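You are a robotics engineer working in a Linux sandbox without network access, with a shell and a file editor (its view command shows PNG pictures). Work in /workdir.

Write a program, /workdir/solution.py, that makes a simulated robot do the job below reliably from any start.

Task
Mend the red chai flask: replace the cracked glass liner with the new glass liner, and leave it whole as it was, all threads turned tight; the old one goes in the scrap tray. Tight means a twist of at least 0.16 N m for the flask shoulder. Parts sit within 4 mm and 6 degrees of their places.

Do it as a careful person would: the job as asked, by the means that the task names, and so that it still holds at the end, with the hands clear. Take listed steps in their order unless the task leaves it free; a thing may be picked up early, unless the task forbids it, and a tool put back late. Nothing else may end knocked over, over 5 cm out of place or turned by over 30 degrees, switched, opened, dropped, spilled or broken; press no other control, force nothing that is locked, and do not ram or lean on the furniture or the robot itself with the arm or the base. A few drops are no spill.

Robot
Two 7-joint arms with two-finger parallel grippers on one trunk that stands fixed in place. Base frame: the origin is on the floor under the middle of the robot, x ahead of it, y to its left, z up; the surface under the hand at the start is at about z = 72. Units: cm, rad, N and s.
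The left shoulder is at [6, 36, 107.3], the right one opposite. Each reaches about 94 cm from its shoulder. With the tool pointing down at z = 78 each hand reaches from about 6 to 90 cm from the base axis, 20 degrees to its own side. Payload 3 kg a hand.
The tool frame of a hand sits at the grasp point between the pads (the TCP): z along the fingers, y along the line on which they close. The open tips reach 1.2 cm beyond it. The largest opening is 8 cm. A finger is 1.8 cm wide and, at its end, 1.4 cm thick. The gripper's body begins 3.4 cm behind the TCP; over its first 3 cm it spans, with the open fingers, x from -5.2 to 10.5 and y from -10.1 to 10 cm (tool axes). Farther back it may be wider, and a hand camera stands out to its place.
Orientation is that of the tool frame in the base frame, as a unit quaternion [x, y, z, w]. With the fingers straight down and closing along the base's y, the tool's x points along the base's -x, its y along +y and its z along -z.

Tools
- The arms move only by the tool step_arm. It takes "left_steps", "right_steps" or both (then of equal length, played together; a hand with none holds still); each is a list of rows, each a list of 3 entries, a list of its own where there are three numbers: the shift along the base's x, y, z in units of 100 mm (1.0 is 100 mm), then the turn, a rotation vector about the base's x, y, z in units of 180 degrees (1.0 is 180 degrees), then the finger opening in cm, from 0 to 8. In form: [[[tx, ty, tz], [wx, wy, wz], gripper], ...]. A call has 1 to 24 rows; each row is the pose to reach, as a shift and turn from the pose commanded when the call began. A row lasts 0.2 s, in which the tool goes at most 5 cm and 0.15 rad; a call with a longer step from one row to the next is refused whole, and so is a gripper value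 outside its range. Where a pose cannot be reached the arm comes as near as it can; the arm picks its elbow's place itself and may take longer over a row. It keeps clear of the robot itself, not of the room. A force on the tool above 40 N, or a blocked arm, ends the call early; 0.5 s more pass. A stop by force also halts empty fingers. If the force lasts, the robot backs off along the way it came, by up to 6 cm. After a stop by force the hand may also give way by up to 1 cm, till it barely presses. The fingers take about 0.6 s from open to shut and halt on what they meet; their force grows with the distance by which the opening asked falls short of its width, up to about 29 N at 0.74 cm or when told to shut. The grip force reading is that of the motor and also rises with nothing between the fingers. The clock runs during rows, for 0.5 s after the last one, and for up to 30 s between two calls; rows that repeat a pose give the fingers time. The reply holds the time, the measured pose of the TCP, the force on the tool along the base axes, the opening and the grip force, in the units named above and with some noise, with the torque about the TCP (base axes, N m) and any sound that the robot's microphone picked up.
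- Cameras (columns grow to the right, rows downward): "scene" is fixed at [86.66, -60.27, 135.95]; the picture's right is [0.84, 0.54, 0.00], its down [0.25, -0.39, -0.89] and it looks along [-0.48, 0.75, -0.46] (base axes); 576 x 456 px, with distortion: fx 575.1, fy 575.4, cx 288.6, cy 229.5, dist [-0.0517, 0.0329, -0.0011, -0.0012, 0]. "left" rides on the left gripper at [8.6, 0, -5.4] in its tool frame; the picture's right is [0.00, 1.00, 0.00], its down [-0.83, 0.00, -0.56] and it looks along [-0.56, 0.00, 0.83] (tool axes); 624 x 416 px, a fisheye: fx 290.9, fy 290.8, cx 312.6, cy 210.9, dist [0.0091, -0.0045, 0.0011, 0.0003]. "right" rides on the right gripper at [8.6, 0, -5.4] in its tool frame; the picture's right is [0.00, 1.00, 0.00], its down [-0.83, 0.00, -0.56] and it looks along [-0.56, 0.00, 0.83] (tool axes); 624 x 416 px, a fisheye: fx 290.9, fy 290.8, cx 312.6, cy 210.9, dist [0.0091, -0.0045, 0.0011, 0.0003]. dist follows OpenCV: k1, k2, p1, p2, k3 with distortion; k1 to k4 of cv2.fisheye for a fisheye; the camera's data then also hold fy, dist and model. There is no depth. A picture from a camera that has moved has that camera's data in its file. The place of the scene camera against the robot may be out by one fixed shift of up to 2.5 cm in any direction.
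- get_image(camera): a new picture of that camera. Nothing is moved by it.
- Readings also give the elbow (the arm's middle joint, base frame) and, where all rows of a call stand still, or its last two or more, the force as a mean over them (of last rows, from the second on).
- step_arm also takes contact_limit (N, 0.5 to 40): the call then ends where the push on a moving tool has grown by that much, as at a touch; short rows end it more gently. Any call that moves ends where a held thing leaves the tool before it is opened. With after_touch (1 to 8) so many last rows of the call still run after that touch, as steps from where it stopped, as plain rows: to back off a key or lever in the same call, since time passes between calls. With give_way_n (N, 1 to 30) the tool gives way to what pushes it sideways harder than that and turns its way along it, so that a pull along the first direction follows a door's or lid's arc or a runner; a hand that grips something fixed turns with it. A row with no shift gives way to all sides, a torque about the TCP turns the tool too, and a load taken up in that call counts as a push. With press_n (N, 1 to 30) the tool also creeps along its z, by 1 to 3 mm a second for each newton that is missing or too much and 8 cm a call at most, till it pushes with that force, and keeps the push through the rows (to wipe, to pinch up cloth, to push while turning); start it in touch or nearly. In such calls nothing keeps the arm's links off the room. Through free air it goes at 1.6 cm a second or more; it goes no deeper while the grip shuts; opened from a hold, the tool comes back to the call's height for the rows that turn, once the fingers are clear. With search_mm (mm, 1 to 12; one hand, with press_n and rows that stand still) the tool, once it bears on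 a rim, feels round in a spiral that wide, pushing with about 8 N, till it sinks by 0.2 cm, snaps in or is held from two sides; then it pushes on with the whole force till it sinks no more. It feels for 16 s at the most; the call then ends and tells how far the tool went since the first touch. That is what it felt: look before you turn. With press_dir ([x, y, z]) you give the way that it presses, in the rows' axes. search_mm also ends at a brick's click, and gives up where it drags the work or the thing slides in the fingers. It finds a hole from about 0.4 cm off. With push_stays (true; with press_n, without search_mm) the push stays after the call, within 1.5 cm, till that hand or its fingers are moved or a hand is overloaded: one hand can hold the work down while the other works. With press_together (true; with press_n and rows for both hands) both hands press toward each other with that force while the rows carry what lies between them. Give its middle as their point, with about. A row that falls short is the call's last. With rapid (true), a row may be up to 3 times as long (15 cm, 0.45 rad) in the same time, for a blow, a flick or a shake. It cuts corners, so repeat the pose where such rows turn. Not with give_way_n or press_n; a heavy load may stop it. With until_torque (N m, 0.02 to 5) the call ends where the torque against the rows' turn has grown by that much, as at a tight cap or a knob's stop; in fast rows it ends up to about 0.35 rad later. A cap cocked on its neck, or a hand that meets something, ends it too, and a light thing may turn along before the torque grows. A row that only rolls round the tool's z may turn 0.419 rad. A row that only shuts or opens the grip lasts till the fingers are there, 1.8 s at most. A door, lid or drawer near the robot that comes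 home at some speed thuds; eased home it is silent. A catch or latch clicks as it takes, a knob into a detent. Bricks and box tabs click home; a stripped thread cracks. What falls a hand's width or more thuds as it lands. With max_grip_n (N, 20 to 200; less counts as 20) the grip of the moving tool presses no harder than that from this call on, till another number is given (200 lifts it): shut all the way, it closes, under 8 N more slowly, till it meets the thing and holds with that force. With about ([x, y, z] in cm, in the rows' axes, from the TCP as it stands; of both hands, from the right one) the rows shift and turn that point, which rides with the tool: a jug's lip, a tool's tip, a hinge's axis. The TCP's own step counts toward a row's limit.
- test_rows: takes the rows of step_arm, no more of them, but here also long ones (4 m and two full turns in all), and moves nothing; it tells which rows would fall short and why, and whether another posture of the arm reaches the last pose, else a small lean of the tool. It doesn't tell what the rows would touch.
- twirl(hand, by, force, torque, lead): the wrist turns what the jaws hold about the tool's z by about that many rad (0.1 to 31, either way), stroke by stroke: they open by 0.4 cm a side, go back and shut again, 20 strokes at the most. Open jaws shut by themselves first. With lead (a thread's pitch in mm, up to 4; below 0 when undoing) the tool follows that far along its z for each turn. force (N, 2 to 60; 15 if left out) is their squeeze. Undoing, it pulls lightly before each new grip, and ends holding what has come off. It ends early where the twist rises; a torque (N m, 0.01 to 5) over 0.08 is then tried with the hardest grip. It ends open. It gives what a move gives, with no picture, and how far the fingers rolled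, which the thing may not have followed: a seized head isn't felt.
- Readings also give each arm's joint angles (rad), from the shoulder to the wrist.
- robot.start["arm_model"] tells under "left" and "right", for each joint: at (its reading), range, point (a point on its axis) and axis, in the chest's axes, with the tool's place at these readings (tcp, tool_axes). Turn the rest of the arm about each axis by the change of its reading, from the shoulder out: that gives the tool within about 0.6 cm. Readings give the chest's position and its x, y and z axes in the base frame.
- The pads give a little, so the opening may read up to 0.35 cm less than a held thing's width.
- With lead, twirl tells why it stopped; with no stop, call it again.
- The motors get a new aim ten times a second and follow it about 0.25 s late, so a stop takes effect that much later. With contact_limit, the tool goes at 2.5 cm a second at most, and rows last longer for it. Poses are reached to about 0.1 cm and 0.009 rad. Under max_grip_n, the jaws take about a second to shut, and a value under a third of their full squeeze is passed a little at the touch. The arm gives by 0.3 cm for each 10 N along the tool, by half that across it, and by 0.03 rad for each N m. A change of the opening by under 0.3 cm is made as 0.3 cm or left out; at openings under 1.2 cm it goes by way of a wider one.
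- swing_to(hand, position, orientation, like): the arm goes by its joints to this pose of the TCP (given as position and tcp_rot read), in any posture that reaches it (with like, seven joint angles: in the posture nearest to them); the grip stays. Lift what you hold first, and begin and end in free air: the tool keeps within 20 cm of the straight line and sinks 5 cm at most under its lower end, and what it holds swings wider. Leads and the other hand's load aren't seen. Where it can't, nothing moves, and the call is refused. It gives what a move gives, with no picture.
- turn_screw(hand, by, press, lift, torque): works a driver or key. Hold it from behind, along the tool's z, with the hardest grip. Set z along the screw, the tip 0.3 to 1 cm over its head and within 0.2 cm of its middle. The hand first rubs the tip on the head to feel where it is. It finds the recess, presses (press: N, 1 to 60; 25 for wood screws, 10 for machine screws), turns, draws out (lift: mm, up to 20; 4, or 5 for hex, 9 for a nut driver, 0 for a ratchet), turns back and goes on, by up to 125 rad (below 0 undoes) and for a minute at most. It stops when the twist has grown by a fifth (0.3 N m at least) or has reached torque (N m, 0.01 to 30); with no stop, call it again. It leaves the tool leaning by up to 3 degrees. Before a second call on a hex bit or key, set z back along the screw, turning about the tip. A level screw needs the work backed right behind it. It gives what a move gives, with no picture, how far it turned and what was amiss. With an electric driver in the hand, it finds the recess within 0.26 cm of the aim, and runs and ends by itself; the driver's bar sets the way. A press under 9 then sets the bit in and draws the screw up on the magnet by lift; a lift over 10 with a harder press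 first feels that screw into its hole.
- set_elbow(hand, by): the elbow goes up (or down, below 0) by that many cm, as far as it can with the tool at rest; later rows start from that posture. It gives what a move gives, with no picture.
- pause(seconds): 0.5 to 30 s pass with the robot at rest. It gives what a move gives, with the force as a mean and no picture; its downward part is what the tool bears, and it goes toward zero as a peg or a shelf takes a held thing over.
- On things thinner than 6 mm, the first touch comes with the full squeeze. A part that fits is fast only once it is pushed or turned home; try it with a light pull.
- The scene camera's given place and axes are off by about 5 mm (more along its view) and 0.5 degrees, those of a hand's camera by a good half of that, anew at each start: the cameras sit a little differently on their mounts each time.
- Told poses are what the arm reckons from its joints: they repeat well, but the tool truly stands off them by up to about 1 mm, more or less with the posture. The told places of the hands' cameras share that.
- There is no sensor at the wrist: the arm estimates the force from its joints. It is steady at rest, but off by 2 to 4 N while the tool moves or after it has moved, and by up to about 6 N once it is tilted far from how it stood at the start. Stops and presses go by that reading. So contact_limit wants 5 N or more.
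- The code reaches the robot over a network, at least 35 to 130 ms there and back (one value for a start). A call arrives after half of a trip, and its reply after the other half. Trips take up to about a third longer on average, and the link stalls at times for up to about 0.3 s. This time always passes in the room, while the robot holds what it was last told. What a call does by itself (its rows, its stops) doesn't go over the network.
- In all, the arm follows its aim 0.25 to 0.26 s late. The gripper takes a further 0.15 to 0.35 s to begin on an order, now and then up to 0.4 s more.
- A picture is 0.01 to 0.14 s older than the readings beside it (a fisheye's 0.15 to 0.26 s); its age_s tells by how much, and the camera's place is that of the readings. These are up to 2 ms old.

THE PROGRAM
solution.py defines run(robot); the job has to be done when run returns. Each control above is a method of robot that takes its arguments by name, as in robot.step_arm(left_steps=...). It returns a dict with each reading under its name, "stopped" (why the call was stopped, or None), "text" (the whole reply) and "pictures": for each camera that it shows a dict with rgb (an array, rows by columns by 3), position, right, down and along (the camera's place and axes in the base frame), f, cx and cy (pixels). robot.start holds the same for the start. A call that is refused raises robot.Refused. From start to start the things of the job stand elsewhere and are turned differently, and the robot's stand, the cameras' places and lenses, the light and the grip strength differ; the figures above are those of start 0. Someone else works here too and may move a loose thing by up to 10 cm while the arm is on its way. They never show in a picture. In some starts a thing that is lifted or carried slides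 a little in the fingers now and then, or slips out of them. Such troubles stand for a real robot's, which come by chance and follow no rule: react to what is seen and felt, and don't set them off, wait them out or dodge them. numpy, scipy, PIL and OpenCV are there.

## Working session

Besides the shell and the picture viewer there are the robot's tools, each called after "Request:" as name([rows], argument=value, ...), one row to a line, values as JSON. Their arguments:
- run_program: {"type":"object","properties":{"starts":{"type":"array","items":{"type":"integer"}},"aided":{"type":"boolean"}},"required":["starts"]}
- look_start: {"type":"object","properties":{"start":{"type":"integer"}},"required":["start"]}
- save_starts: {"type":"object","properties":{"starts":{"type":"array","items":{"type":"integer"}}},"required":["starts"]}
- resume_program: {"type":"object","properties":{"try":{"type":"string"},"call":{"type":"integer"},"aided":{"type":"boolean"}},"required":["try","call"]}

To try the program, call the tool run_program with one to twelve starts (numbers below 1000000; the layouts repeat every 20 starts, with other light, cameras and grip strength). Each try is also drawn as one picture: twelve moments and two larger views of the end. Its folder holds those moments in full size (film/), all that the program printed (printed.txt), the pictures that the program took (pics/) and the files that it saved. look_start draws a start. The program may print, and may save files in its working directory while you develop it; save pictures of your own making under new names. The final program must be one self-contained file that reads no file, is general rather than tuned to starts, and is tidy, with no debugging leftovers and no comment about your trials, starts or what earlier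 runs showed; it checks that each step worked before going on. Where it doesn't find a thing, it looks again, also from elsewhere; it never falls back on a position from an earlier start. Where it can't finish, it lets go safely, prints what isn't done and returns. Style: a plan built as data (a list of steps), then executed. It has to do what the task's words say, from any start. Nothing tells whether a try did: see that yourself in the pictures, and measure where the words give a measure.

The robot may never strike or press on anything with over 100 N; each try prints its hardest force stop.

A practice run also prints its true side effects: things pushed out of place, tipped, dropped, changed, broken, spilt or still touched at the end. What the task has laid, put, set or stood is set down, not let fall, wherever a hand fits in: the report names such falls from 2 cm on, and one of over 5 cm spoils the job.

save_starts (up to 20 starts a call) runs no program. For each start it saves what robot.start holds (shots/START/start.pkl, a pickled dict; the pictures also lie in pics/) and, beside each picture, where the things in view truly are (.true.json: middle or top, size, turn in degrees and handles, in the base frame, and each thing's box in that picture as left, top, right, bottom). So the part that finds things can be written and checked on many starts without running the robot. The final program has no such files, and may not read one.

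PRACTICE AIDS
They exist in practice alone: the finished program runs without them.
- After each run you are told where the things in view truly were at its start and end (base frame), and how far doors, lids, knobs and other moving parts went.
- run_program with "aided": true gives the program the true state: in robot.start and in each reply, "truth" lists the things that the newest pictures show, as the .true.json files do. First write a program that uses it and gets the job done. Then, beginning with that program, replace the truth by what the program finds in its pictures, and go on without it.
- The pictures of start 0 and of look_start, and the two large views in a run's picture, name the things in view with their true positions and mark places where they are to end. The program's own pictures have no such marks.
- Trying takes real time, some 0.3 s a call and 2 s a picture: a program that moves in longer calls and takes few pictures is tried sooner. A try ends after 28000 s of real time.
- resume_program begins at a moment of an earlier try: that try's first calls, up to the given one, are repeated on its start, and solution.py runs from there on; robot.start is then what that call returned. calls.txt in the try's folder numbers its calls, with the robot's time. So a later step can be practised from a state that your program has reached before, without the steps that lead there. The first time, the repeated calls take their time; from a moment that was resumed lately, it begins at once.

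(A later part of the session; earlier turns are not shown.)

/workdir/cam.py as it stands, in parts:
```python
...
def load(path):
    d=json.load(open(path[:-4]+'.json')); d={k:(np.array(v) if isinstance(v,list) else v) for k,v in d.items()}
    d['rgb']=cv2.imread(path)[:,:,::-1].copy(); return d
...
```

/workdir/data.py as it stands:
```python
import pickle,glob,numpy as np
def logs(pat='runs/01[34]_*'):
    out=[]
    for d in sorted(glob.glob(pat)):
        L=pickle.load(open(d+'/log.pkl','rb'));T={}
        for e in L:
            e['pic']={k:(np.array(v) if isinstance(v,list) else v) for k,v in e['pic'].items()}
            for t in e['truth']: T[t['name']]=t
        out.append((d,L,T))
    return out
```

View /workdir/runs/009_start15/film.png

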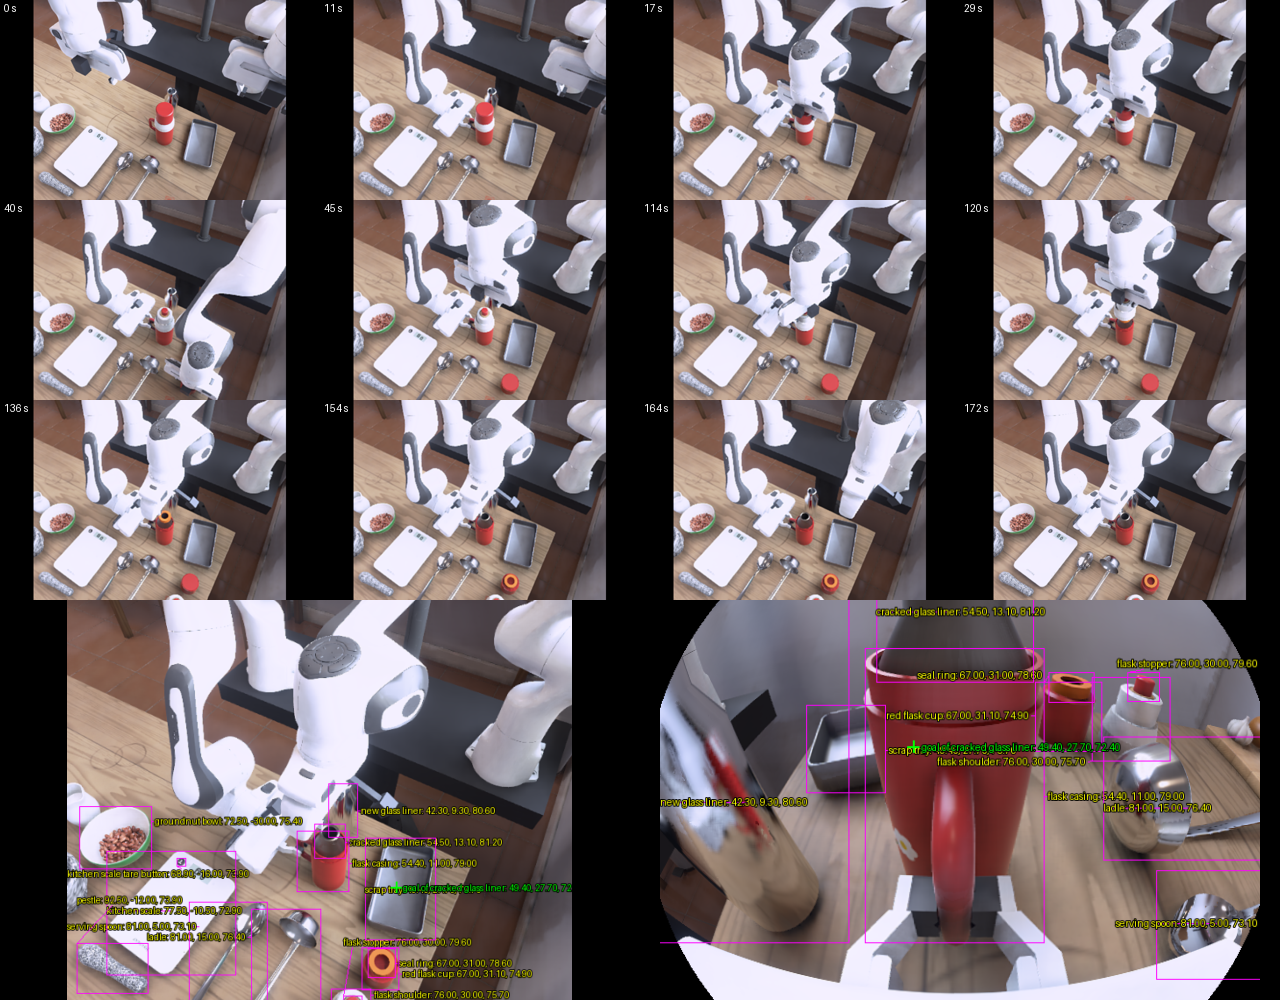

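```bash
cd /workdir && tail -n +91 runs/009_start15/printed.txt | grep -v '^left\|^right\|^chest\|garlic\|stopper' | cut -c1-170 | sed 's/ q \[.*//' | grep -v "T new glass\|T red flask cup\|T flask shoulder" | head -70; echo ======; grep -v '^left\|^right\|^chest\|garlic\|stopper' runs/010_start15/printed.txt | sed 's/ q \[.*//' | cut -c1-170 | grep -v "T red flask cup" | head -110
```

```text
   T cracked glass liner [54.4, 13.1, 81.2] -90.0 tilt 0 [72.6, 89.8]
   T flask casing [54.5, 11.0, 79.0] -90.0 tilt 0 [72.0, 86.0]
go left [ 76  30 100] -> [76.03 29.95 99.9 ] F [-1.4, 1.2, -1.2] T [-0.21, -0.14, 0.05] w 5.44 29.1
go left [76.  30.  79.5] -> [75.92 30.   79.52] F [-2.7, 2.8, -0.1] T [-0.31, -0.3, 0.04] w 5.44 29.2
STOPPED stopped in row 3 (left hand): the force on the tool changed by as much as was asked; the commanded pose now lies on the row's line, as far along as the tool got t
stopped in row 3 (left hand): the force on the tool changed by as much as was asked; the commanded pose now lies on the row's line, as far along as the tool got
go left [76 30 77] -> [75.98 30.03 79.01] F [-1.2, 0.6, 1.6] T [-0.05, -0.07, 0.06] w 5.44 29.3
grip left 8 -> [75.97 30.02 79.01] F [-1.3, 0.4, 1.4] T [-0.06, -0.08, 0.08] w 8.0 0.1
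go left [76 30 87] -> [75.97 30.05 87.  ] F [0.9, 0.5, -0.3] T [-0.06, 0.01, 0.09] w 8.0 0.1
   T flask casing [54.5, 11.0, 79.0] -90.0 tilt 0 [72.0, 86.0]
   T onion [112.0, 32.5, 78.1] 117.0 tilt 0 [74.2, 82.0]
   T utensil crock [105.0, 2.0, 80.0] 180.0 tilt 0 [72.0, 88.0]
   T wooden board [116.0, 24.5, 73.1] 180.0 tilt 0 [72.0, 74.2]
go left [ 76  30 101] -> [ 76.    29.97 101.01] F [-0.7, 0.9, 0.2] T [-0.13, 0.01, 0.09] w 8.0 0.1
go left [54.5 13.  98. ] -> [54.49 12.98 98.01] F [-1.0, 0.5, 0.2] T [-0.05, -0.11, 0.04] w 6.02 0.0
   T seal ring [54.4, 13.0, 89.5] -90.0 tilt 0 [88.9, 90.2]
   T cracked glass liner [54.4, 13.1, 81.2] -90.0 tilt 0 [72.6, 89.8]
   T flask casing [54.5, 11.0, 79.0] -90.0 tilt 0 [72.0, 86.0]
go left [54.5 13.  98. ] -> [54.58 12.96 98.03] F [-0.6, 1.1, -1.5] T [-0.15, -0.05, 0.04] w 6.02 0.0
go left [54.5 13.  90. ] -> [54.47 13.04 89.98] F [-1.0, 0.5, -0.1] T [-0.07, -0.03, 0.09] w 6.02 0.1
grip left 4.1 -> [54.46 13.07 89.91] F [-0.9, 0.6, -0.5] T [-0.09, -0.08, 0.08] w 4.26 4.9
go left [54.5 13.  94. ] -> [54.45 12.96 94.14] F [-0.5, 0.2, 0.5] T [-0.13, -0.02, 0.07] w 4.29 5.0
go left [67 31 94] -> [66.97 31.   93.92] F [-2.3, 0.3, 0.0] T [-0.02, -0.22, 0.04] w 4.29 5.3
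go left [67 31 80] -> [67.15 31.03 79.99] F [0.4, 2.3, 0.0] T [-0.31, 0.02, 0.07] w 4.29 4.9
STOPPED stopped in row 4 (left hand): the force on the tool changed by as much as was asked; the commanded pose now lies on the row's line, as far along as the tool got t
stopped in row 4 (left hand): the force on the tool changed by as much as was asked; the commanded pose now lies on the row's line, as far along as the tool got
go left [67 31 78] -> [67.05 30.93 79.13] F [-0.6, 1.5, -1.2] T [-0.17, -0.02, 0.11] w 4.29 4.7
grip left 6 -> [67.01 31.04 79.1 ] F [-1.0, 0.8, -1.0] T [-0.18, -0.14, 0.14] w 5.98 0.0
go left [67 31 87] -> [66.99 30.97 86.99] F [-0.2, 2.4, -0.6] T [-0.33, 0.11, 0.01] w 5.98 0.1
   T seal ring [67.0, 31.0, 78.6] 0.0 tilt 0 [77.9, 79.2]
   T flask casing [54.5, 11.0, 79.0] -90.0 tilt 0 [72.0, 86.0]
go left [ 67  31 101] -> [ 67.02  30.97 100.98] F [-1.3, 0.5, 1.3] T [-0.12, -0.18, 0.16] w 5.98 0.0
go left [54.5 13.  98. ] -> [54.49 13.04 98.08] F [-1.8, 3.0, -1.2] T [-0.29, -0.25, 0.15] w 4.99 0.2
   T seal ring [67.0, 31.0, 78.6] 0.0 tilt 0 [77.9, 79.2]
   T cracked glass liner [54.4, 13.1, 81.2] -90.0 tilt 0 [72.6, 89.8]
   T flask casing [54.5, 11.0, 79.0] -90.0 tilt 0 [72.0, 86.0]
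go left [54.5 13.  89.2] -> [54.54 12.96 89.12] F [-1.4, 1.7, 1.9] T [-0.17, -0.21, 0.13] w 4.99 0.0
grip left 0 -> [54.52 12.94 89.15] F [-2.2, 1.9, 0.4] T [-0.29, -0.27, -0.01] w 3.52 19.1
go left [54.5 13.  91. ] -> [54.49 13.04 91.01] F [0.1, 0.8, -2.4] T [-0.15, -0.04, 0.02] w 3.52 19.0
   T seal ring [67.0, 31.0, 78.6] 0.0 tilt 0 [77.9, 79.2]
   T cracked glass liner [54.4, 13.1, 83.1] -90.0 tilt 1 [74.4, 91.7]
   T flask casing [54.5, 11.0, 79.0] -90.0 tilt 0 [72.0, 86.0]
STOPPED stopped in row 4 (left hand): the held thing left the tool; the commanded pose is now the measured one time_s: 161.0
stopped in row 4 (left hand): the held thing left the tool; the commanded pose is now the measured one
go left [ 54.5  13.  104. ] -> [54.48 13.04 95.49] F [-0.7, 1.3, 0.3] T [-0.13, -0.14, 0.03] w 1.86 0.1
   T seal ring [67.0, 31.0, 78.6] 0.0 tilt 0 [77.9, 79.2]
   T cracked glass liner [54.5, 13.1, 81.2] -88.0 tilt 0 [72.6, 89.8]
   T flask casing [54.4, 11.0, 79.0] -90.0 tilt 0 [72.0, 86.0]
go left [ 49.4  27.7 104. ] -> [ 49.35  27.72 104.  ] F [-2.9, -1.0, -0.3] T [0.04, -0.3, 0.13] w 0.0 11.7
   T seal ring [67.0, 31.0, 78.6] 0.0 tilt 0 [77.9, 79.2]
   T cracked glass liner [54.5, 13.1, 81.2] -88.0 tilt 0 [72.6, 89.8]
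   T flask casing [54.4, 11.0, 79.0] -90.0 tilt 0 [72.0, 86.0]
go left [49.4 27.7 90. ] -> [49.41 27.65 89.97] F [-1.2, 0.9, -0.4] T [-0.14, -0.11, 0.15] w 0.0 12.1
go left [49.4 27.7 88. ] -> [49.37 27.71 88.05] F [-0.1, 0.9, 0.1] T [-0.17, 0.03, 0.04] w 0.0 11.7
grip left 5 -> [49.36 27.71 88.05] F [-0.1, 0.9, 0.0] T [-0.17, 0.04, 0.04] w 5.02 0.1
go left [49.4 27.7 98. ] -> [49.43 27.71 98.03] F [-1.2, -1.2, -1.1] T [0.04, -0.04, 0.05] w 5.02 0.2
   T seal ring [67.0, 31.0, 78.6] 0.0 tilt 0 [77.9, 79.2]
   T cracked glass liner [54.5, 13.1, 81.2] -88.0 tilt 0 [72.6, 89.8]
   T flask casing [54.4, 11.0, 79.0] -90.0 tilt 0 [72.0, 86.0]
go left [54.5 13.  98. ] -> [54.52 12.96 97.97] F [-1.9, 1.8, -0.6] T [-0.32, -0.19, 0.03] w 5.02 0.0
   T seal ring [67.0, 31.0, 78.6] 0.0 tilt 0 [77.9, 79.2]
   T cracked glass liner [54.5, 13.1, 81.2] -88.0 tilt 0 [72.6, 89.8]
   T flask casing [54.4, 11.0, 79.0] -90.0 tilt 0 [72.0, 86.0]
======
go left [54.45 13.   89.  ] -> [54.43 13.06 89.01] F [0.4, 1.1, 1.0] T [-0.08, 0.02, 0.15] w 5.02 0.0 
grip left 0 -> [54.44 13.1  88.99] F [0.3, 1.5, 1.1] T [-0.08, 0.13, 0.23] w 3.55 29.3
go left [ 54.45  13.   104.  ] -> [ 54.47  12.94 104.02] F [-1.6, -0.6, -0.2] T [0.05, -0.12, -0.02] w 3.55 28.8 
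   T new glass liner [42.3, 9.3, 80.6] 93.0 tilt 0 [72.0, 89.2]
   T seal ring [67.0, 31.0, 78.6] 0.0 tilt 0 [77.9, 79.2]
   T flask shoulder [76.0, 30.0, 75.7] -91.0 tilt 0 [72.0, 79.4]
   T cracked glass liner [54.4, 13.0, 96.2] -88.0 tilt 0 [87.6, 104.8]
   T flask casing [54.4, 11.0, 79.0] -90.0 tilt 0 [72.0, 86.0]
go left [ 49.4  27.7 104. ] -> [ 49.42  27.73 104.02] F [0.2, -0.2, -0.4] T [0.01, 0.05, 0.14] w 3.55 29.3 
go left [49.4 27.7 90. ] -> [49.33 27.72 90.  ] F [-1.0, 0.2, -1.0] T [-0.11, -0.08, 0.14] w 3.55 29.3 
STOPPED stopped in row 5 (left hand): the force on the tool changed by as much as was asked; the commanded pose now lies on the row's line, as far along as the tool got [
go left [49.4 27.7 88. ] -> [49.47 27.64 88.82] F [-2.2, 2.1, -0.4] T [-0.22, -0.26, 0.08] w 3.55 28.5 
grip left 5.5 -> [49.47 27.64 88.82] F [-2.3, 1.9, -0.5] T [-0.21, -0.24, 0.08] w 5.54 0.0
go left [49.4 27.7 98. ] -> [49.32 27.75 98.  ] F [-1.4, 0.4, 0.8] T [-0.05, -0.19, 0.02] w 5.54 0.0 
   T new glass liner [42.3, 9.3, 80.6] 93.0 tilt 0 [72.0, 89.2]
   T seal ring [67.0, 31.0, 78.6] 0.0 tilt 0 [77.9, 79.2]
   T flask shoulder [76.0, 30.0, 75.7] -91.0 tilt 0 [72.0, 79.4]
   T cracked glass liner [49.4, 27.7, 81.0] -88.0 tilt 0 [72.4, 89.6]
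   T flask casing [54.4, 11.0, 79.0] -90.0 tilt 0 [72.0, 86.0]
go left [54.45 13.   98.  ] -> [54.51 12.96 97.96] F [-0.3, 0.7, 0.7] T [-0.09, 0.06, 0.09] w 5.54 0.0 
go left [42.3  9.3 98. ] -> [42.23  9.31 98.  ] F [-0.4, 1.2, 0.3] T [-0.08, -0.07, 0.11] w 5.54 0.1 
go left [42.3  9.3 88.4] -> [42.35  9.31 88.38] F [-0.6, 0.8, 0.7] T [-0.16, -0.1, 0.1] w 5.54 0.1 
grip left 0 -> [42.32  9.31 88.4 ] F [-1.5, 0.3, -0.1] T [-0.11, -0.2, 0.1] w 3.68 28.8
go left [ 42.3   9.3 103.5] -> [ 42.29   9.29 103.58] F [-1.6, 0.2, -2.9] T [0.02, -0.25, 0.04] w 3.68 29.5 
go left [ 54.75  13.   103.5 ] -> [ 54.83  13.01 103.54] F [0.4, 1.8, -3.1] T [-0.36, 0.03, 0.01] w 3.68 29.2 
   T new glass liner [54.8, 13.0, 95.7] 94.0 tilt 0 [87.1, 104.3]
   T seal ring [67.0, 31.0, 78.6] 0.0 tilt 0 [77.9, 79.2]
   T flask shoulder [76.0, 30.0, 75.7] -91.0 tilt 0 [72.0, 79.4]
   T cracked glass liner [49.4, 27.7, 81.0] -88.0 tilt 0 [72.4, 89.6]
   T flask casing [54.4, 11.0, 79.0] -90.0 tilt 0 [72.0, 86.0]
go left [54.75 13.   99.  ] -> [54.78 13.   98.91] F [-0.2, 1.2, -0.9] T [-0.15, -0.04, 0.13] w 3.68 28.7 
   T new glass liner [54.8, 13.0, 91.1] 93.0 tilt 0 [82.5, 99.7]
   T seal ring [67.0, 31.0, 78.6] 0.0 tilt 0 [77.9, 79.2]
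   T flask shoulder [76.0, 30.0, 75.7] -91.0 tilt 0 [72.0, 79.4]
   T cracked glass liner [49.4, 27.7, 81.0] -88.0 tilt 0 [72.4, 89.6]
   T flask casing [54.4, 11.0, 79.0] -90.0 tilt 0 [72.0, 86.0]
STOPPED stopped in row 21 (left hand): the force on the tool passed its limit at 40 N (the readings are from after the stop); the commanded pose is now the measured one [
go left [54.75 13.   88.5 ] -> [54.67 13.02 89.03] F [-1.2, 1.2, -1.0] T [-0.13, -0.13, 0.12] w 3.68 29.7 ['stops so far: 1, the hardest at 40 N']
   T new glass liner [54.6, 13.0, 81.2] 93.0 tilt 0 [72.6, 89.8]
   T seal ring [67.0, 31.0, 78.6] 0.0 tilt 0 [77.9, 79.2]
   T flask shoulder [76.0, 30.0, 75.7] -91.0 tilt 0 [72.0, 79.4]
   T cracked glass liner [49.4, 27.7, 81.0] -88.0 tilt 0 [72.4, 89.6]
   T flask casing [54.5, 11.0, 79.0] -90.0 tilt 0 [72.0, 86.0]
grip left 6 -> [54.67 13.02 89.03] F [-1.4, 1.2, -0.4] T [-0.13, -0.1, 0.11] w 5.98 0.1
go left [54.45 13.   98.  ] -> [54.36 13.   98.01] F [-2.7, 2.6, -3.0] T [-0.28, -0.31, 0.16] w 5.98 0.0 ['stops so far: 1, the hardest at 40 N']
   T new glass liner [54.6, 13.0, 81.2] 93.0 tilt 0 [72.6, 89.8]
   T seal ring [67.0, 31.0, 78.6] 0.0 tilt 0 [77.9, 79.2]
   T flask shoulder [76.0, 30.0, 75.7] -91.0 tilt 0 [72.0, 79.4]
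   T cracked glass liner [49.4, 27.7, 81.0] -88.0 tilt 0 [72.4, 89.6]
   T flask casing [54.5, 11.0, 79.0] -90.0 tilt 0 [72.0, 86.0]
go left [67 31 98] -> [67.07 30.93 98.03] F [0.1, 0.8, 0.4] T [-0.2, 0.08, 0.06] w 5.98 0.1 ['stops so far: 1, the hardest at 40 N']
go left [67.  31.  79.3] -> [67.02 31.02 79.26] F [0.0, 0.7, 1.5] T [-0.16, 0.03, 0.1] w 5.98 0.1 ['stops so far: 1, the hardest at 40 N']
grip left 0 -> [67.05 31.03 79.36] F [-0.6, -0.1, 1.3] T [-0.03, -0.14, 0.15] w 2.05 29.3
go left [67 31 93] -> [66.94 31.05 92.99] F [-0.1, 1.0, 0.3] T [-0.15, -0.04, 0.01] w 2.05 29.0 ['stops so far: 2, the hardest at 40 N']
go left [54.45 13.   93.  ] -> [54.49 12.96 93.  ] F [-0.7, 1.1, -0.1] T [-0.21, -0.07, 0.12] w 2.05 28.4 ['stops so far: 2, the hardest at 40 N']
   T new glass liner [54.6, 13.0, 81.2] 93.0 tilt 0 [72.6, 89.8]
   T seal ring [54.5, 12.9, 92.1] 0.0 tilt 0 [91.5, 92.8]
   T flask shoulder [76.0, 30.0, 75.7] -91.0 tilt 0 [72.0, 79.4]
   T cracked glass liner [49.4, 27.7, 81.0] -88.0 tilt 0 [72.4, 89.6]
   T flask casing [54.5, 11.0, 79.0] -90.0 tilt 0 [72.0, 86.0]
STOPPED stopped in row 6 (left hand): the force on the tool changed by as much as was asked; the commanded pose now lies on the row's line, as far along as the tool got [
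go left [54.45 13.   89.5 ] -> [54.5  12.95 91.33] F [-0.5, 2.9, -0.8] T [-0.36, -0.01, 0.22] w 2.05 28.9 ['stops so far: 2, the hardest at 40 N']
   T new glass liner [54.6, 13.0, 81.2] 93.0 tilt 0 [72.6, 89.8]
   T seal ring [54.5, 12.9, 90.5] 0.0 tilt 0 [89.8, 91.1]
   T flask shoulder [76.0, 30.0, 75.7] -91.0 tilt 0 [72.0, 79.4]
   T cracked glass liner [49.4, 27.7, 81.0] -88.0 tilt 0 [72.4, 89.6]
   T flask casing [54.5, 11.0, 79.0] -90.0 tilt 0 [72.0, 86.0]
grip left 6 -> [54.51 12.96 91.33] F [-0.8, 2.9, -0.8] T [-0.42, -0.12, 0.13] w 6.05 0.0
go left [54.45 13.   98.  ] -> [54.4  12.96 98.  ] F [-0.8, -0.2, -1.3] T [-0.14, -0.06, 0.02] w 8.0 0.0 ['stops so far: 2, the hardest at 40 N']
   T new glass liner [54.6, 13.0, 81.2] 93.0 tilt 0 [72.6, 89.8]
   T seal ring [54.5, 12.9, 89.6] -1.0 tilt 0 [88.9, 90.2]
   T flask shoulder [76.0, 30.0, 75.7] -91.0 tilt 0 [72.0, 79.4]
   T cracked glass liner [49.4, 27.7, 81.0] -88.0 tilt 0 [72.4, 89.6]
   T flask casing [54.5, 11.0, 79.0] -90.0 tilt 0 [72.0, 86.0]
go left [76 30 98] -> [75.99 30.09 97.96] F [-0.3, 0.4, 0.9] T [-0.11, -0.03, 0.03] w 8.0 0.0 ['stops so far: 2, the hardest at 40 N']
go left [76.  30.  78.3] -> [76.09 29.93 78.39] F [-1.9, 2.3, -0.2] T [-0.26, -0.23, 0.06] w 8.0 0.2 ['stops so far: 2, the hardest at 40 N']
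grip left 0 -> [76.05 29.94 78.29] F [-2.2, 2.6, 0.9] T [-0.31, -0.18, 0.16] w 5.47 28.5
go left [76 30 98] -> [75.97 30.04 97.99] F [0.3, 1.3, -1.3] T [-0.22, 0.01, 0.09] w 5.47 29.3 ['stops so far: 2, the hardest at 40 N']
go left [54.45 13.   98.  ] -> [54.43 12.94 98.05] F [0.2, 1.2, -0.5] T [-0.08, -0.04, 0.03] w 5.47 29.0 ['stops so far: 2, the hardest at 40 N']
go left [54.45 13.   94.  ] -> [54.48 13.08 94.  ] F [-2.9, 2.4, -0.2] T [-0.32, -0.33, 0.21] w 5.47 28.7 ['stops so far: 2, the hardest at 40 N']
STOPPED stopped in row 7 (left hand): the force on the tool changed by as much as was asked; the commanded pose now lies on the row's line, as far along as the tool got [
go left [54.45 13.   90.5 ] -> [54.49 13.   91.73] F [0.0, 2.3, 1.4] T [-0.26, -0.09, 0.09] w 5.47 29.2 ['stops so far: 2, the hardest at 40 N']
   T new glass liner [54.6, 13.0, 81.2] 93.0 tilt 0 [72.6, 89.8]
   T seal ring [54.5, 12.9, 89.6] -1.0 tilt 0 [88.9, 90.2]
   T flask shoulder [54.4, 13.0, 89.1] -90.0 tilt 0 [85.4, 92.8]
   T cracked glass liner [49.4, 27.7, 81.0] -88.0 tilt 0 [72.4, 89.6]
   T flask casing [54.4, 11.0, 79.0] -90.0 tilt 0 [72.0, 86.0]
-- twirl {'hand': 'left', 'by': 20, 'force': 20, 'lead': 4, 'torque': 0.2} | time_s: 294.6 | left_position: [54.42, 13.02, 90.95] | left_tcp_rot: [0.852, 0.523, 0.003, 0.
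   T new glass liner [54.4, 13.0, 81.2] 95.0 tilt 0 [72.6, 89.8]
   T seal ring [54.4, 12.9, 89.6] 0.0 tilt 0 [88.9, 90.2]
   T flask shoulder [54.3, 12.9, 88.3] -87.0 tilt 0 [84.6, 92.0]
   T cracked glass liner [49.4, 27.7, 81.0] -88.0 tilt 0 [72.4, 89.6]
   T flask casing [54.4, 10.9, 79.0] -89.0 tilt 0 [72.0, 86.0]
```

```bash
cd /workdir && grep -h "twirl" runs/009_start15/printed.txt runs/010_start15/printed.txt runs/011_start15/printed.txt | sed 's/| left_tcp_rot.*left_gripper_width/ w/' | cut -c1-700; cat runs/010_start15/calls.txt | tail -8 | cut -c1-200; cat kin.py | head -60
```

```text
-- twirl {'hand': 'left', 'by': -25, 'force': 25, 'lead': -3} | time_s: 113.6 | left_position: [54.44, 13.01, 91.76]  w: 6.98 | left_grip_force: 0.1 | right_position: [54.46, 6.18, 79.3] | right_tcp_rot: [0.541, 0.543, 0.454, -0.454] | right_ft_force: [4.8, -2.9, 2.9] | right_mean force: [4.9, -2.91, 3.03] | right_wrist_torque: [-0.26, 0.02, 0.62] | right_gripper_width: 1.15 | right_grip_force: 28.6 | fingers rolled: -13.788 | strokes: 5
-- twirl {'hand': 'left', 'by': 20, 'force': 20, 'lead': 4, 'torque': 0.2} | time_s: 294.6 | left_position: [54.42, 13.02, 90.95]  w: 6.98 | left_grip_force: 0.0 | stops so far: 2, the hardest at 40 N | fingers rolled: 12.06 | strokes: 6 | stopped: the twist at the wrist rose to the torque asked for
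-- twirl {'hand': 'left', 'by': 1.0, 'force': 25, 'lead': 4, 'torque': 0.2} | time_s: 306.6 | left_position: [54.37, 13.04, 90.95]  w: 6.98 | left_grip_force: 0.0 | stops so far: 2, the hardest at 40 N | fingers rolled: 0.035 | strokes: 2 | stopped: the twist at the wrist rose to the torque asked for
-- twirl {'hand': 'left', 'by': 1.0, 'force': 25, 'lead': 4, 'torque': 0.3} | time_s: 319.1 | left_position: [54.46, 13.06, 91.02]  w: 6.98 | left_grip_force: 0.1 | stops so far: 2, the hardest at 40 N | fingers rolled: 0.035 | strokes: 2 | stopped: the twist at the wrist rose to the torque asked for
-- twirl {'hand': 'left', 'by': 1.0, 'force': 25, 'lead': 4, 'torque': 0.45} | time_s: 331.8 | left_position: [54.75, 12.98, 91.16]  w: 6.98 | left_grip_force: 0.1 | stops so far: 2, the hardest at 40 N | fingers rolled: 0.017 | strokes: 2 | stopped: the twist at the wrist rose to the torque asked for
-- twirl {'hand': 'left', 'by': 1.0, 'force': 25, 'lead': 4, 'torque': 0.7} | time_s: 357.8 | left_position: [54.4, 11.99, 91.59]  w: 0.0 | left_grip_force: 22.9 | stops so far: 2, the hardest at 40 N | fingers rolled: 0.873 | strokes: 2 | stopped: the grip shut on nothing
-- twirl {'hand': 'left', 'by': 1.0, 'force': 25, 'lead': 4, 'torque': 1.0} | time_s: 360.0 | left_position: [54.38, 11.98, 91.59]  w: 0.0 | left_grip_force: 22.5 | stops so far: 2, the hardest at 40 N | fingers rolled: 0.0 | strokes: 0 | stopped: the jaws are shut, and hold nothing
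125 234.5 s step_arm
126 237.1 s step_arm
127 240.5 s step_arm
128 242.7 s step_arm
129 244.7 s step_arm
130 244.8 s get_image
131 294.6 s twirl
132 294.7 s get_image
import numpy as np, pickle
from scipy.spatial.transform import Rotation as Rot
from scipy.optimize import least_squares
S=pickle.load(open('/workdir/shots/0/start.pkl','rb'))
CH=np.array([0,0,107.3])
def rod(a,t):
    K=np.array([[0,-a[2],a[1]],[a[2],0,-a[0]],[-a[1],a[0],0]])
    return np.eye(3)+np.sin(t)*K+(1-np.cos(t))*K@K
class Arm:
    def __init__(s,h):
        m=S['arm_model'][h]; s.at=np.array(m['at']); s.rng=np.array(m['range']); s.pt=np.array(m['point'])+CH
        s.ax=np.array(m['axis']); s.ax/=np.linalg.norm(s.ax,axis=1)[:,None]; s.tcp=np.array(m['tcp'])+CH; s.R=Rot.from_matrix(np.array(m['tool_axes']).T).as_matrix()
    def fk(s,q):
        R=np.eye(3);t=np.zeros(3);P=[];A=[]
        for i in range(7):
            P.append(R@s.pt[i]+t);A.append(R@s.ax[i])
            r=rod(s.ax[i],q[i]-s.at[i]); t=t+R@(s.pt[i]-r@s.pt[i]); R=R@r
        return R@s.tcp+t,R@s.R,np.array(P),np.array(A)
    def ik(s,p,Rt,q0,margin=0.05,it=80):
        q=np.array(q0,float); lo=s.rng[:,0]+margin; hi=s.rng[:,1]-margin; mid=(lo+hi)/2
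        for k in range(it):
            x,R,P,A=s.fk(q)
            e=np.r_[(p-x)/30,Rot.from_matrix(Rt@R.T).as_rotvec()]
            J=np.vstack([np.cross(A,x-P).T/30,A.T])
            if np.linalg.norm(e)<1e-3 and k>0: return q,True
            W=np.ones(7)
            for _ in range(2):
                Jw=J*W; dq=W*(Jw.T@np.linalg.solve(Jw@Jw.T+1e-3*np.eye(6),e))
                W=np.where(((q>=hi-1e-6)&(dq>0))|((q<=lo+1e-6)&(dq<0)),0.0,W)
            dq*=min(1,0.3/ (np.abs(dq).max()+1e-9))
            q=np.clip(q+dq,lo,hi)
        return q,False
def side(az,pitch,camup):
    """az: direction from the flask to the hand; pitch: downward tilt"""
    a=np.radians(az);p=np.radians(pitch)
    z=np.array([-np.cos(a)*np.cos(p),-np.sin(a)*np.cos(p),-np.sin(p)])
    up=np.array([-np.cos(a)*np.sin(p),-np.sin(a)*np.sin(p),np.cos(p)])
    x=up if camup else -up
    return np.c_[x,np.cross(z,x),z]
def down(yaw): return (Rot.from_euler('z',yaw,degrees=True)*Rot.from_quat([0,1,0,0])).as_matrix()
def track(arm,q,p,R,n=25):
    x,R0,_,_=arm.fk(q); rv=Rot.from_matrix(R@R0.T).as_rotvec()
    for k in range(1,n+1):
        q,ok=arm.ik(x+(p-x)*k/n,Rot.from_rotvec(rv*k/n).as_matrix()@R0,q)
    return q,ok
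```

```bash
cd /workdir && python3 -c "
import pickle,numpy as np
S=pickle.load(open('shots/0/start.pkl','rb'))
for h in ('left','right'): print(h,np.round(S['arm_model'][h]['range'],2).tolist())
print(S.keys())
"; ls runs/014_start21 runs/014_start21/pics | head -40; cat runs/014_start21/printed.txt; cat runs/014_start21/calls.txt | head -5; cat runs/014_start21/pics/*003*json | head -c 900
```

```text
left [[-2.86, 2.86], [-1.73, 1.73], [-2.86, 2.86], [0.1, 3.04], [-2.86, 2.86], [-0.58, 3.12], [-3.65, 2.08]]
right [[-2.86, 2.86], [-1.73, 1.73], [-2.86, 2.86], [0.1, 3.04], [-2.86, 2.86], [-0.58, 3.12], [-3.65, 2.08]]
dict_keys(['stopped', 'text', 'time_s', 'left_position', 'left_tcp_rot', 'left_ft_force', 'left_wrist_torque', 'left_gripper_width', 'left_grip_force', 'left_joint angles', 'left_elbow', 'right_position', 'right_tcp_rot', 'right_ft_force', 'right_wrist_torque', 'right_gripper_width', 'right_grip_force', 'right_joint angles', 'right_elbow', 'chest position', 'chest axes', 'pictures', 'arm_model'])
runs/014_start21:
calls.txt
film
film.png
log.pkl
pics
printed.txt
solution.py

runs/014_start21/pics:
000_left.json
000_left.png
000_right.json
000_right.png
000_scene.json
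000_scene.png
003_left.json
003_left.png
004_right.json
004_right.png
007_left.json
007_left.png
009_right.json
009_right.png
013_left.json
013_left.png
016_left.json
016_left.png
018_left.json
018_left.png
022_right.json
022_right.png
024_right.json
024_right.png
028_right.json
028_right.png
030_right.json
030_right.png
flask [49.5  3. ] liner [  5.2 -13.5] tray [-5.9 17.7] -91.0 -90.0
1 2.2 s step_arm
2 3.8 s step_arm
3 3.8 s get_image
4 3.9 s get_image
5 6.9 s step_arm
{"position": [27.4, 21.92, 115.49], "right": [-0.0003, 1.0, -0.0006], "down": [0.8266, 0.0006, 0.5627], "along": [0.5627, -0.0002, -0.8266], "f": 290.9, "cx": 312.6, "cy": 210.9, "fy": 290.8, "dist": [0.0091, -0.0045, 0.0011, 0.0003], "model": "fisheye", "age_s": 0.215}
```

```bash
cd /workdir && cat t4.py | head -40; cat v1.py | tail -40; python3 -c "
from data import *
D=logs('runs/014_start21')
for t in D[0][2].values(): print(t)
" | cut -c1-330
```

```text
from data import *;from v1 import *;from tools import *
import time
D=logs()
def heat(items,rs,ds):
    out=[]
    for lo,hi in((-60,60),(60,120),(120,240)):
        M=np.zeros((len(ds),len(rs)))
        for v,p in items:
            for j,r in enumerate(rs):
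                P=np.tile(np.r_[p[:3],0,0],(len(ds),1));P[:,2]-=ds
                M[:,j]+=rim_support(v,[(r,0,lo,hi)]+([(r,0,-hi,-lo)] if lo==60 else []),P)/len(items)
        out.append(M)
    return out
CUP=[(2.75,0,0,360),(3.0,0.3,-120,120),(3.1,5.9,-50,50)]
if __name__=='__main__':
  items=[]
  for d,L,T in D:
    c=np.array(T['red flask cup']['centre']);c[2]=94.7
    s=''
    for e in (L[4],L[5],L[7],L[8]):
        v=View(e['pic']);t=time.time()
        p,q=climb(lambda P:rim_support(v,CUP,P),[*c,0,0],[.3,.3,.3,0,0])
        s+=str(np.round((p[:3]-c)@v.axes.T,2))+' %.2f '%q
        items.append((v,p))
    print(s,round(time.time()-t,2))
  rs=np.arange(2.4,3.9,0.025);ds=np.arange(-0.5,7,0.05)
  H=heat(items[::3],rs,ds)
  im=cv2.resize(np.clip(np.dstack(H)*200,0,255).astype(np.uint8),None,fx=10,fy=6,interpolation=0)
  cv2.imwrite('tmp/a.png',im)
    def pixels(self, points):
        p = (points - self.eye) @ self.axes.T
        r = np.hypot(p[..., 0], p[..., 1]) + 1e-9
        t = np.arctan2(r, p[..., 2])
        bent = t * np.polyval([*self.dist[::-1], 1], t * t)
        return (p[..., :2] * (bent / r)[..., None] * self.focal + self.middle).astype(np.float32)
    def read(self, layer, points):
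        uv = self.pixels(points)
        return cv2.remap(np.asarray(layer, np.float32), uv[..., 0], uv[..., 1], cv2.INTER_LINEAR)
def grid(lo, hi, step, z):
    x, y = np.meshgrid(np.arange(lo[0], hi[0], step), np.arange(lo[1], hi[1], step))
    return np.dstack([x, y, np.full_like(x, z)])

ANGLES=np.linspace(0,2*np.pi,60,endpoint=False)
def rim_support(view, rims, poses):
    """poses (K,5): top centre and lean"""
    axis = np.column_stack([poses[:, 3:], np.ones(len(poses))])
    axis /= np.linalg.norm(axis, axis=1, keepdims=True)
    toward = view.eye - poses[:, :3]
    toward -= axis * (toward * axis).sum(1, keepdims=True)
    toward /= np.linalg.norm(toward, axis=1, keepdims=True)
    across = np.cross(axis, toward)
    r, depth, a = np.concatenate([[(r, d, a) for a in np.radians(np.arange(lo, hi, 6.0))] for r, d, lo, hi in rims]).T[..., None]
    out = np.cos(a) * toward[:, None] + np.sin(a) * across[:, None]
    points = poses[:, None, :3] - depth * axis[:, None] + r * out
    uv = view.pixels(points)
    du, dv = np.moveaxis(view.pixels(points + 0.05 * np.cross(axis[:, None], out)) - uv, -1, 0)
    edges = cv2.remap(view.edges, uv[..., 0], uv[..., 1], cv2.INTER_LINEAR)
    return ((edges[..., 0] * (dv * dv - du * du) - edges[..., 1] * 2 * du * dv) / (du * du + dv * dv + 1e-12)).mean(1)

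def climb(score, start, spread, rounds=10, count=240):
    rng = np.random.default_rng(0)
    mean, root = np.array(start, float), np.diag(spread)
    for _ in range(rounds):
        trial = mean + rng.standard_normal((count, len(root))) @ root
        trial[0] = mean
        elite = trial[np.argsort(-score(trial))[:count // 12]]
        mean = elite[:8].mean(0)
        root = (elite - mean) / np.sqrt(len(elite)) * 1.1
    return mean, score(mean[None])[0]
{'name': 'new glass liner', 'centre': [54.7, -10.5, 80.6], 'size': [5.8, 5.5, 17.2], 'yaw': -158.0, 'tilt': 0, 'foot_top_z': [72.0, 89.2]}
{'name': 'flask shoulder', 'centre': [49.5, 3.0, 88.3], 'size': [7.5, 7.3, 7.4], 'yaw': -90.0, 'tilt': 0, 'foot_top_z': [84.6, 92.0]}
{'name': 'red flask cup', 'centre': [49.5, 3.0, 91.8], 'size': [6.2, 6.2, 5.9], 'yaw': -90.0, 'tilt': 0, 'foot_top_z': [88.8, 94.7]}
{'name': 'scrap', 'top': [43.6, 20.7, 72.4], 'size': [10.4, 19.4], 'yaw': -91.0}
{'name': 'scrap tray', 'centre': [43.6, 20.7, 73.7], 'size': [11.0, 20.0, 3.5], 'yaw': -91.0, 'tilt': 0, 'foot_top_z': [72.0, 75.5]}
{'name': 'flask casing', 'centre': [49.5, 1.0, 79.0], 'size': [11.2, 7.2, 14.0], 'yaw': -90.0, 'tilt': 0, 'foot_top_z': [72.0, 86.0]}
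{'name': 'ladle', 'centre': [76.0, 5.0, 76.4], 'size': [30.9, 8.2, 8.7], 'yaw': 180.0, 'tilt': 0, 'foot_top_z': [72.0, 80.7], 'handles': [[81.6, 4.9, 73.7]]}
{'name': 'kitchen scale tare button', 'centre': [63.9, -26.0, 73.9], 'handles': [[63.9, -26.0, 74.1]], 'moves': 'slides', 'axis': [0.0, 0.0, -1.0], 'now': -0.0, 'shut_open': [0.0, 0.2]}
{'name': 'groundnut bowl', 'centre': [67.5, -40.0, 75.4], 'size': [15.0, 14.8, 6.8], 'yaw': 180.0, 'tilt': 0, 'foot_top_z': [72.0, 78.8]}
{'name': 'kitchen scale', 'centre': [72.5, -20.5, 72.9], 'size': [17.0, 22.0, 1.8], 'yaw': -90.0, 'tilt': 0, 'foot_top_z': [72.0, 73.8]}
{'name': 'serving spoon', 'centre': [76.0, -5.0, 73.1], 'size': [26.8, 5.7, 2.1], 'yaw': 180.0, 'tilt': 0, 'foot_top_z': [72.0, 74.2], 'handles': [[79.7, -5.0, 73.0]]}
{'name': 'milk jug', 'centre': [66.5, -56.5, 77.0], 'size': [11.5, 7.5, 10.0], 'yaw': -80.0, 'tilt': 0, 'foot_top_z': [72.0, 82.0], 'handles': [[67.4, -61.8, 78.4]]}
{'name': 'pestle', 'centre': [87.5, -22.0, 73.9], 'size': [15.1, 3.9, 3.9], 'yaw': -85.0, 'tilt': 0, 'foot_top_z': [72.0, 75.9], 'handles': [[87.3, -19.0, 73.6]]}
```

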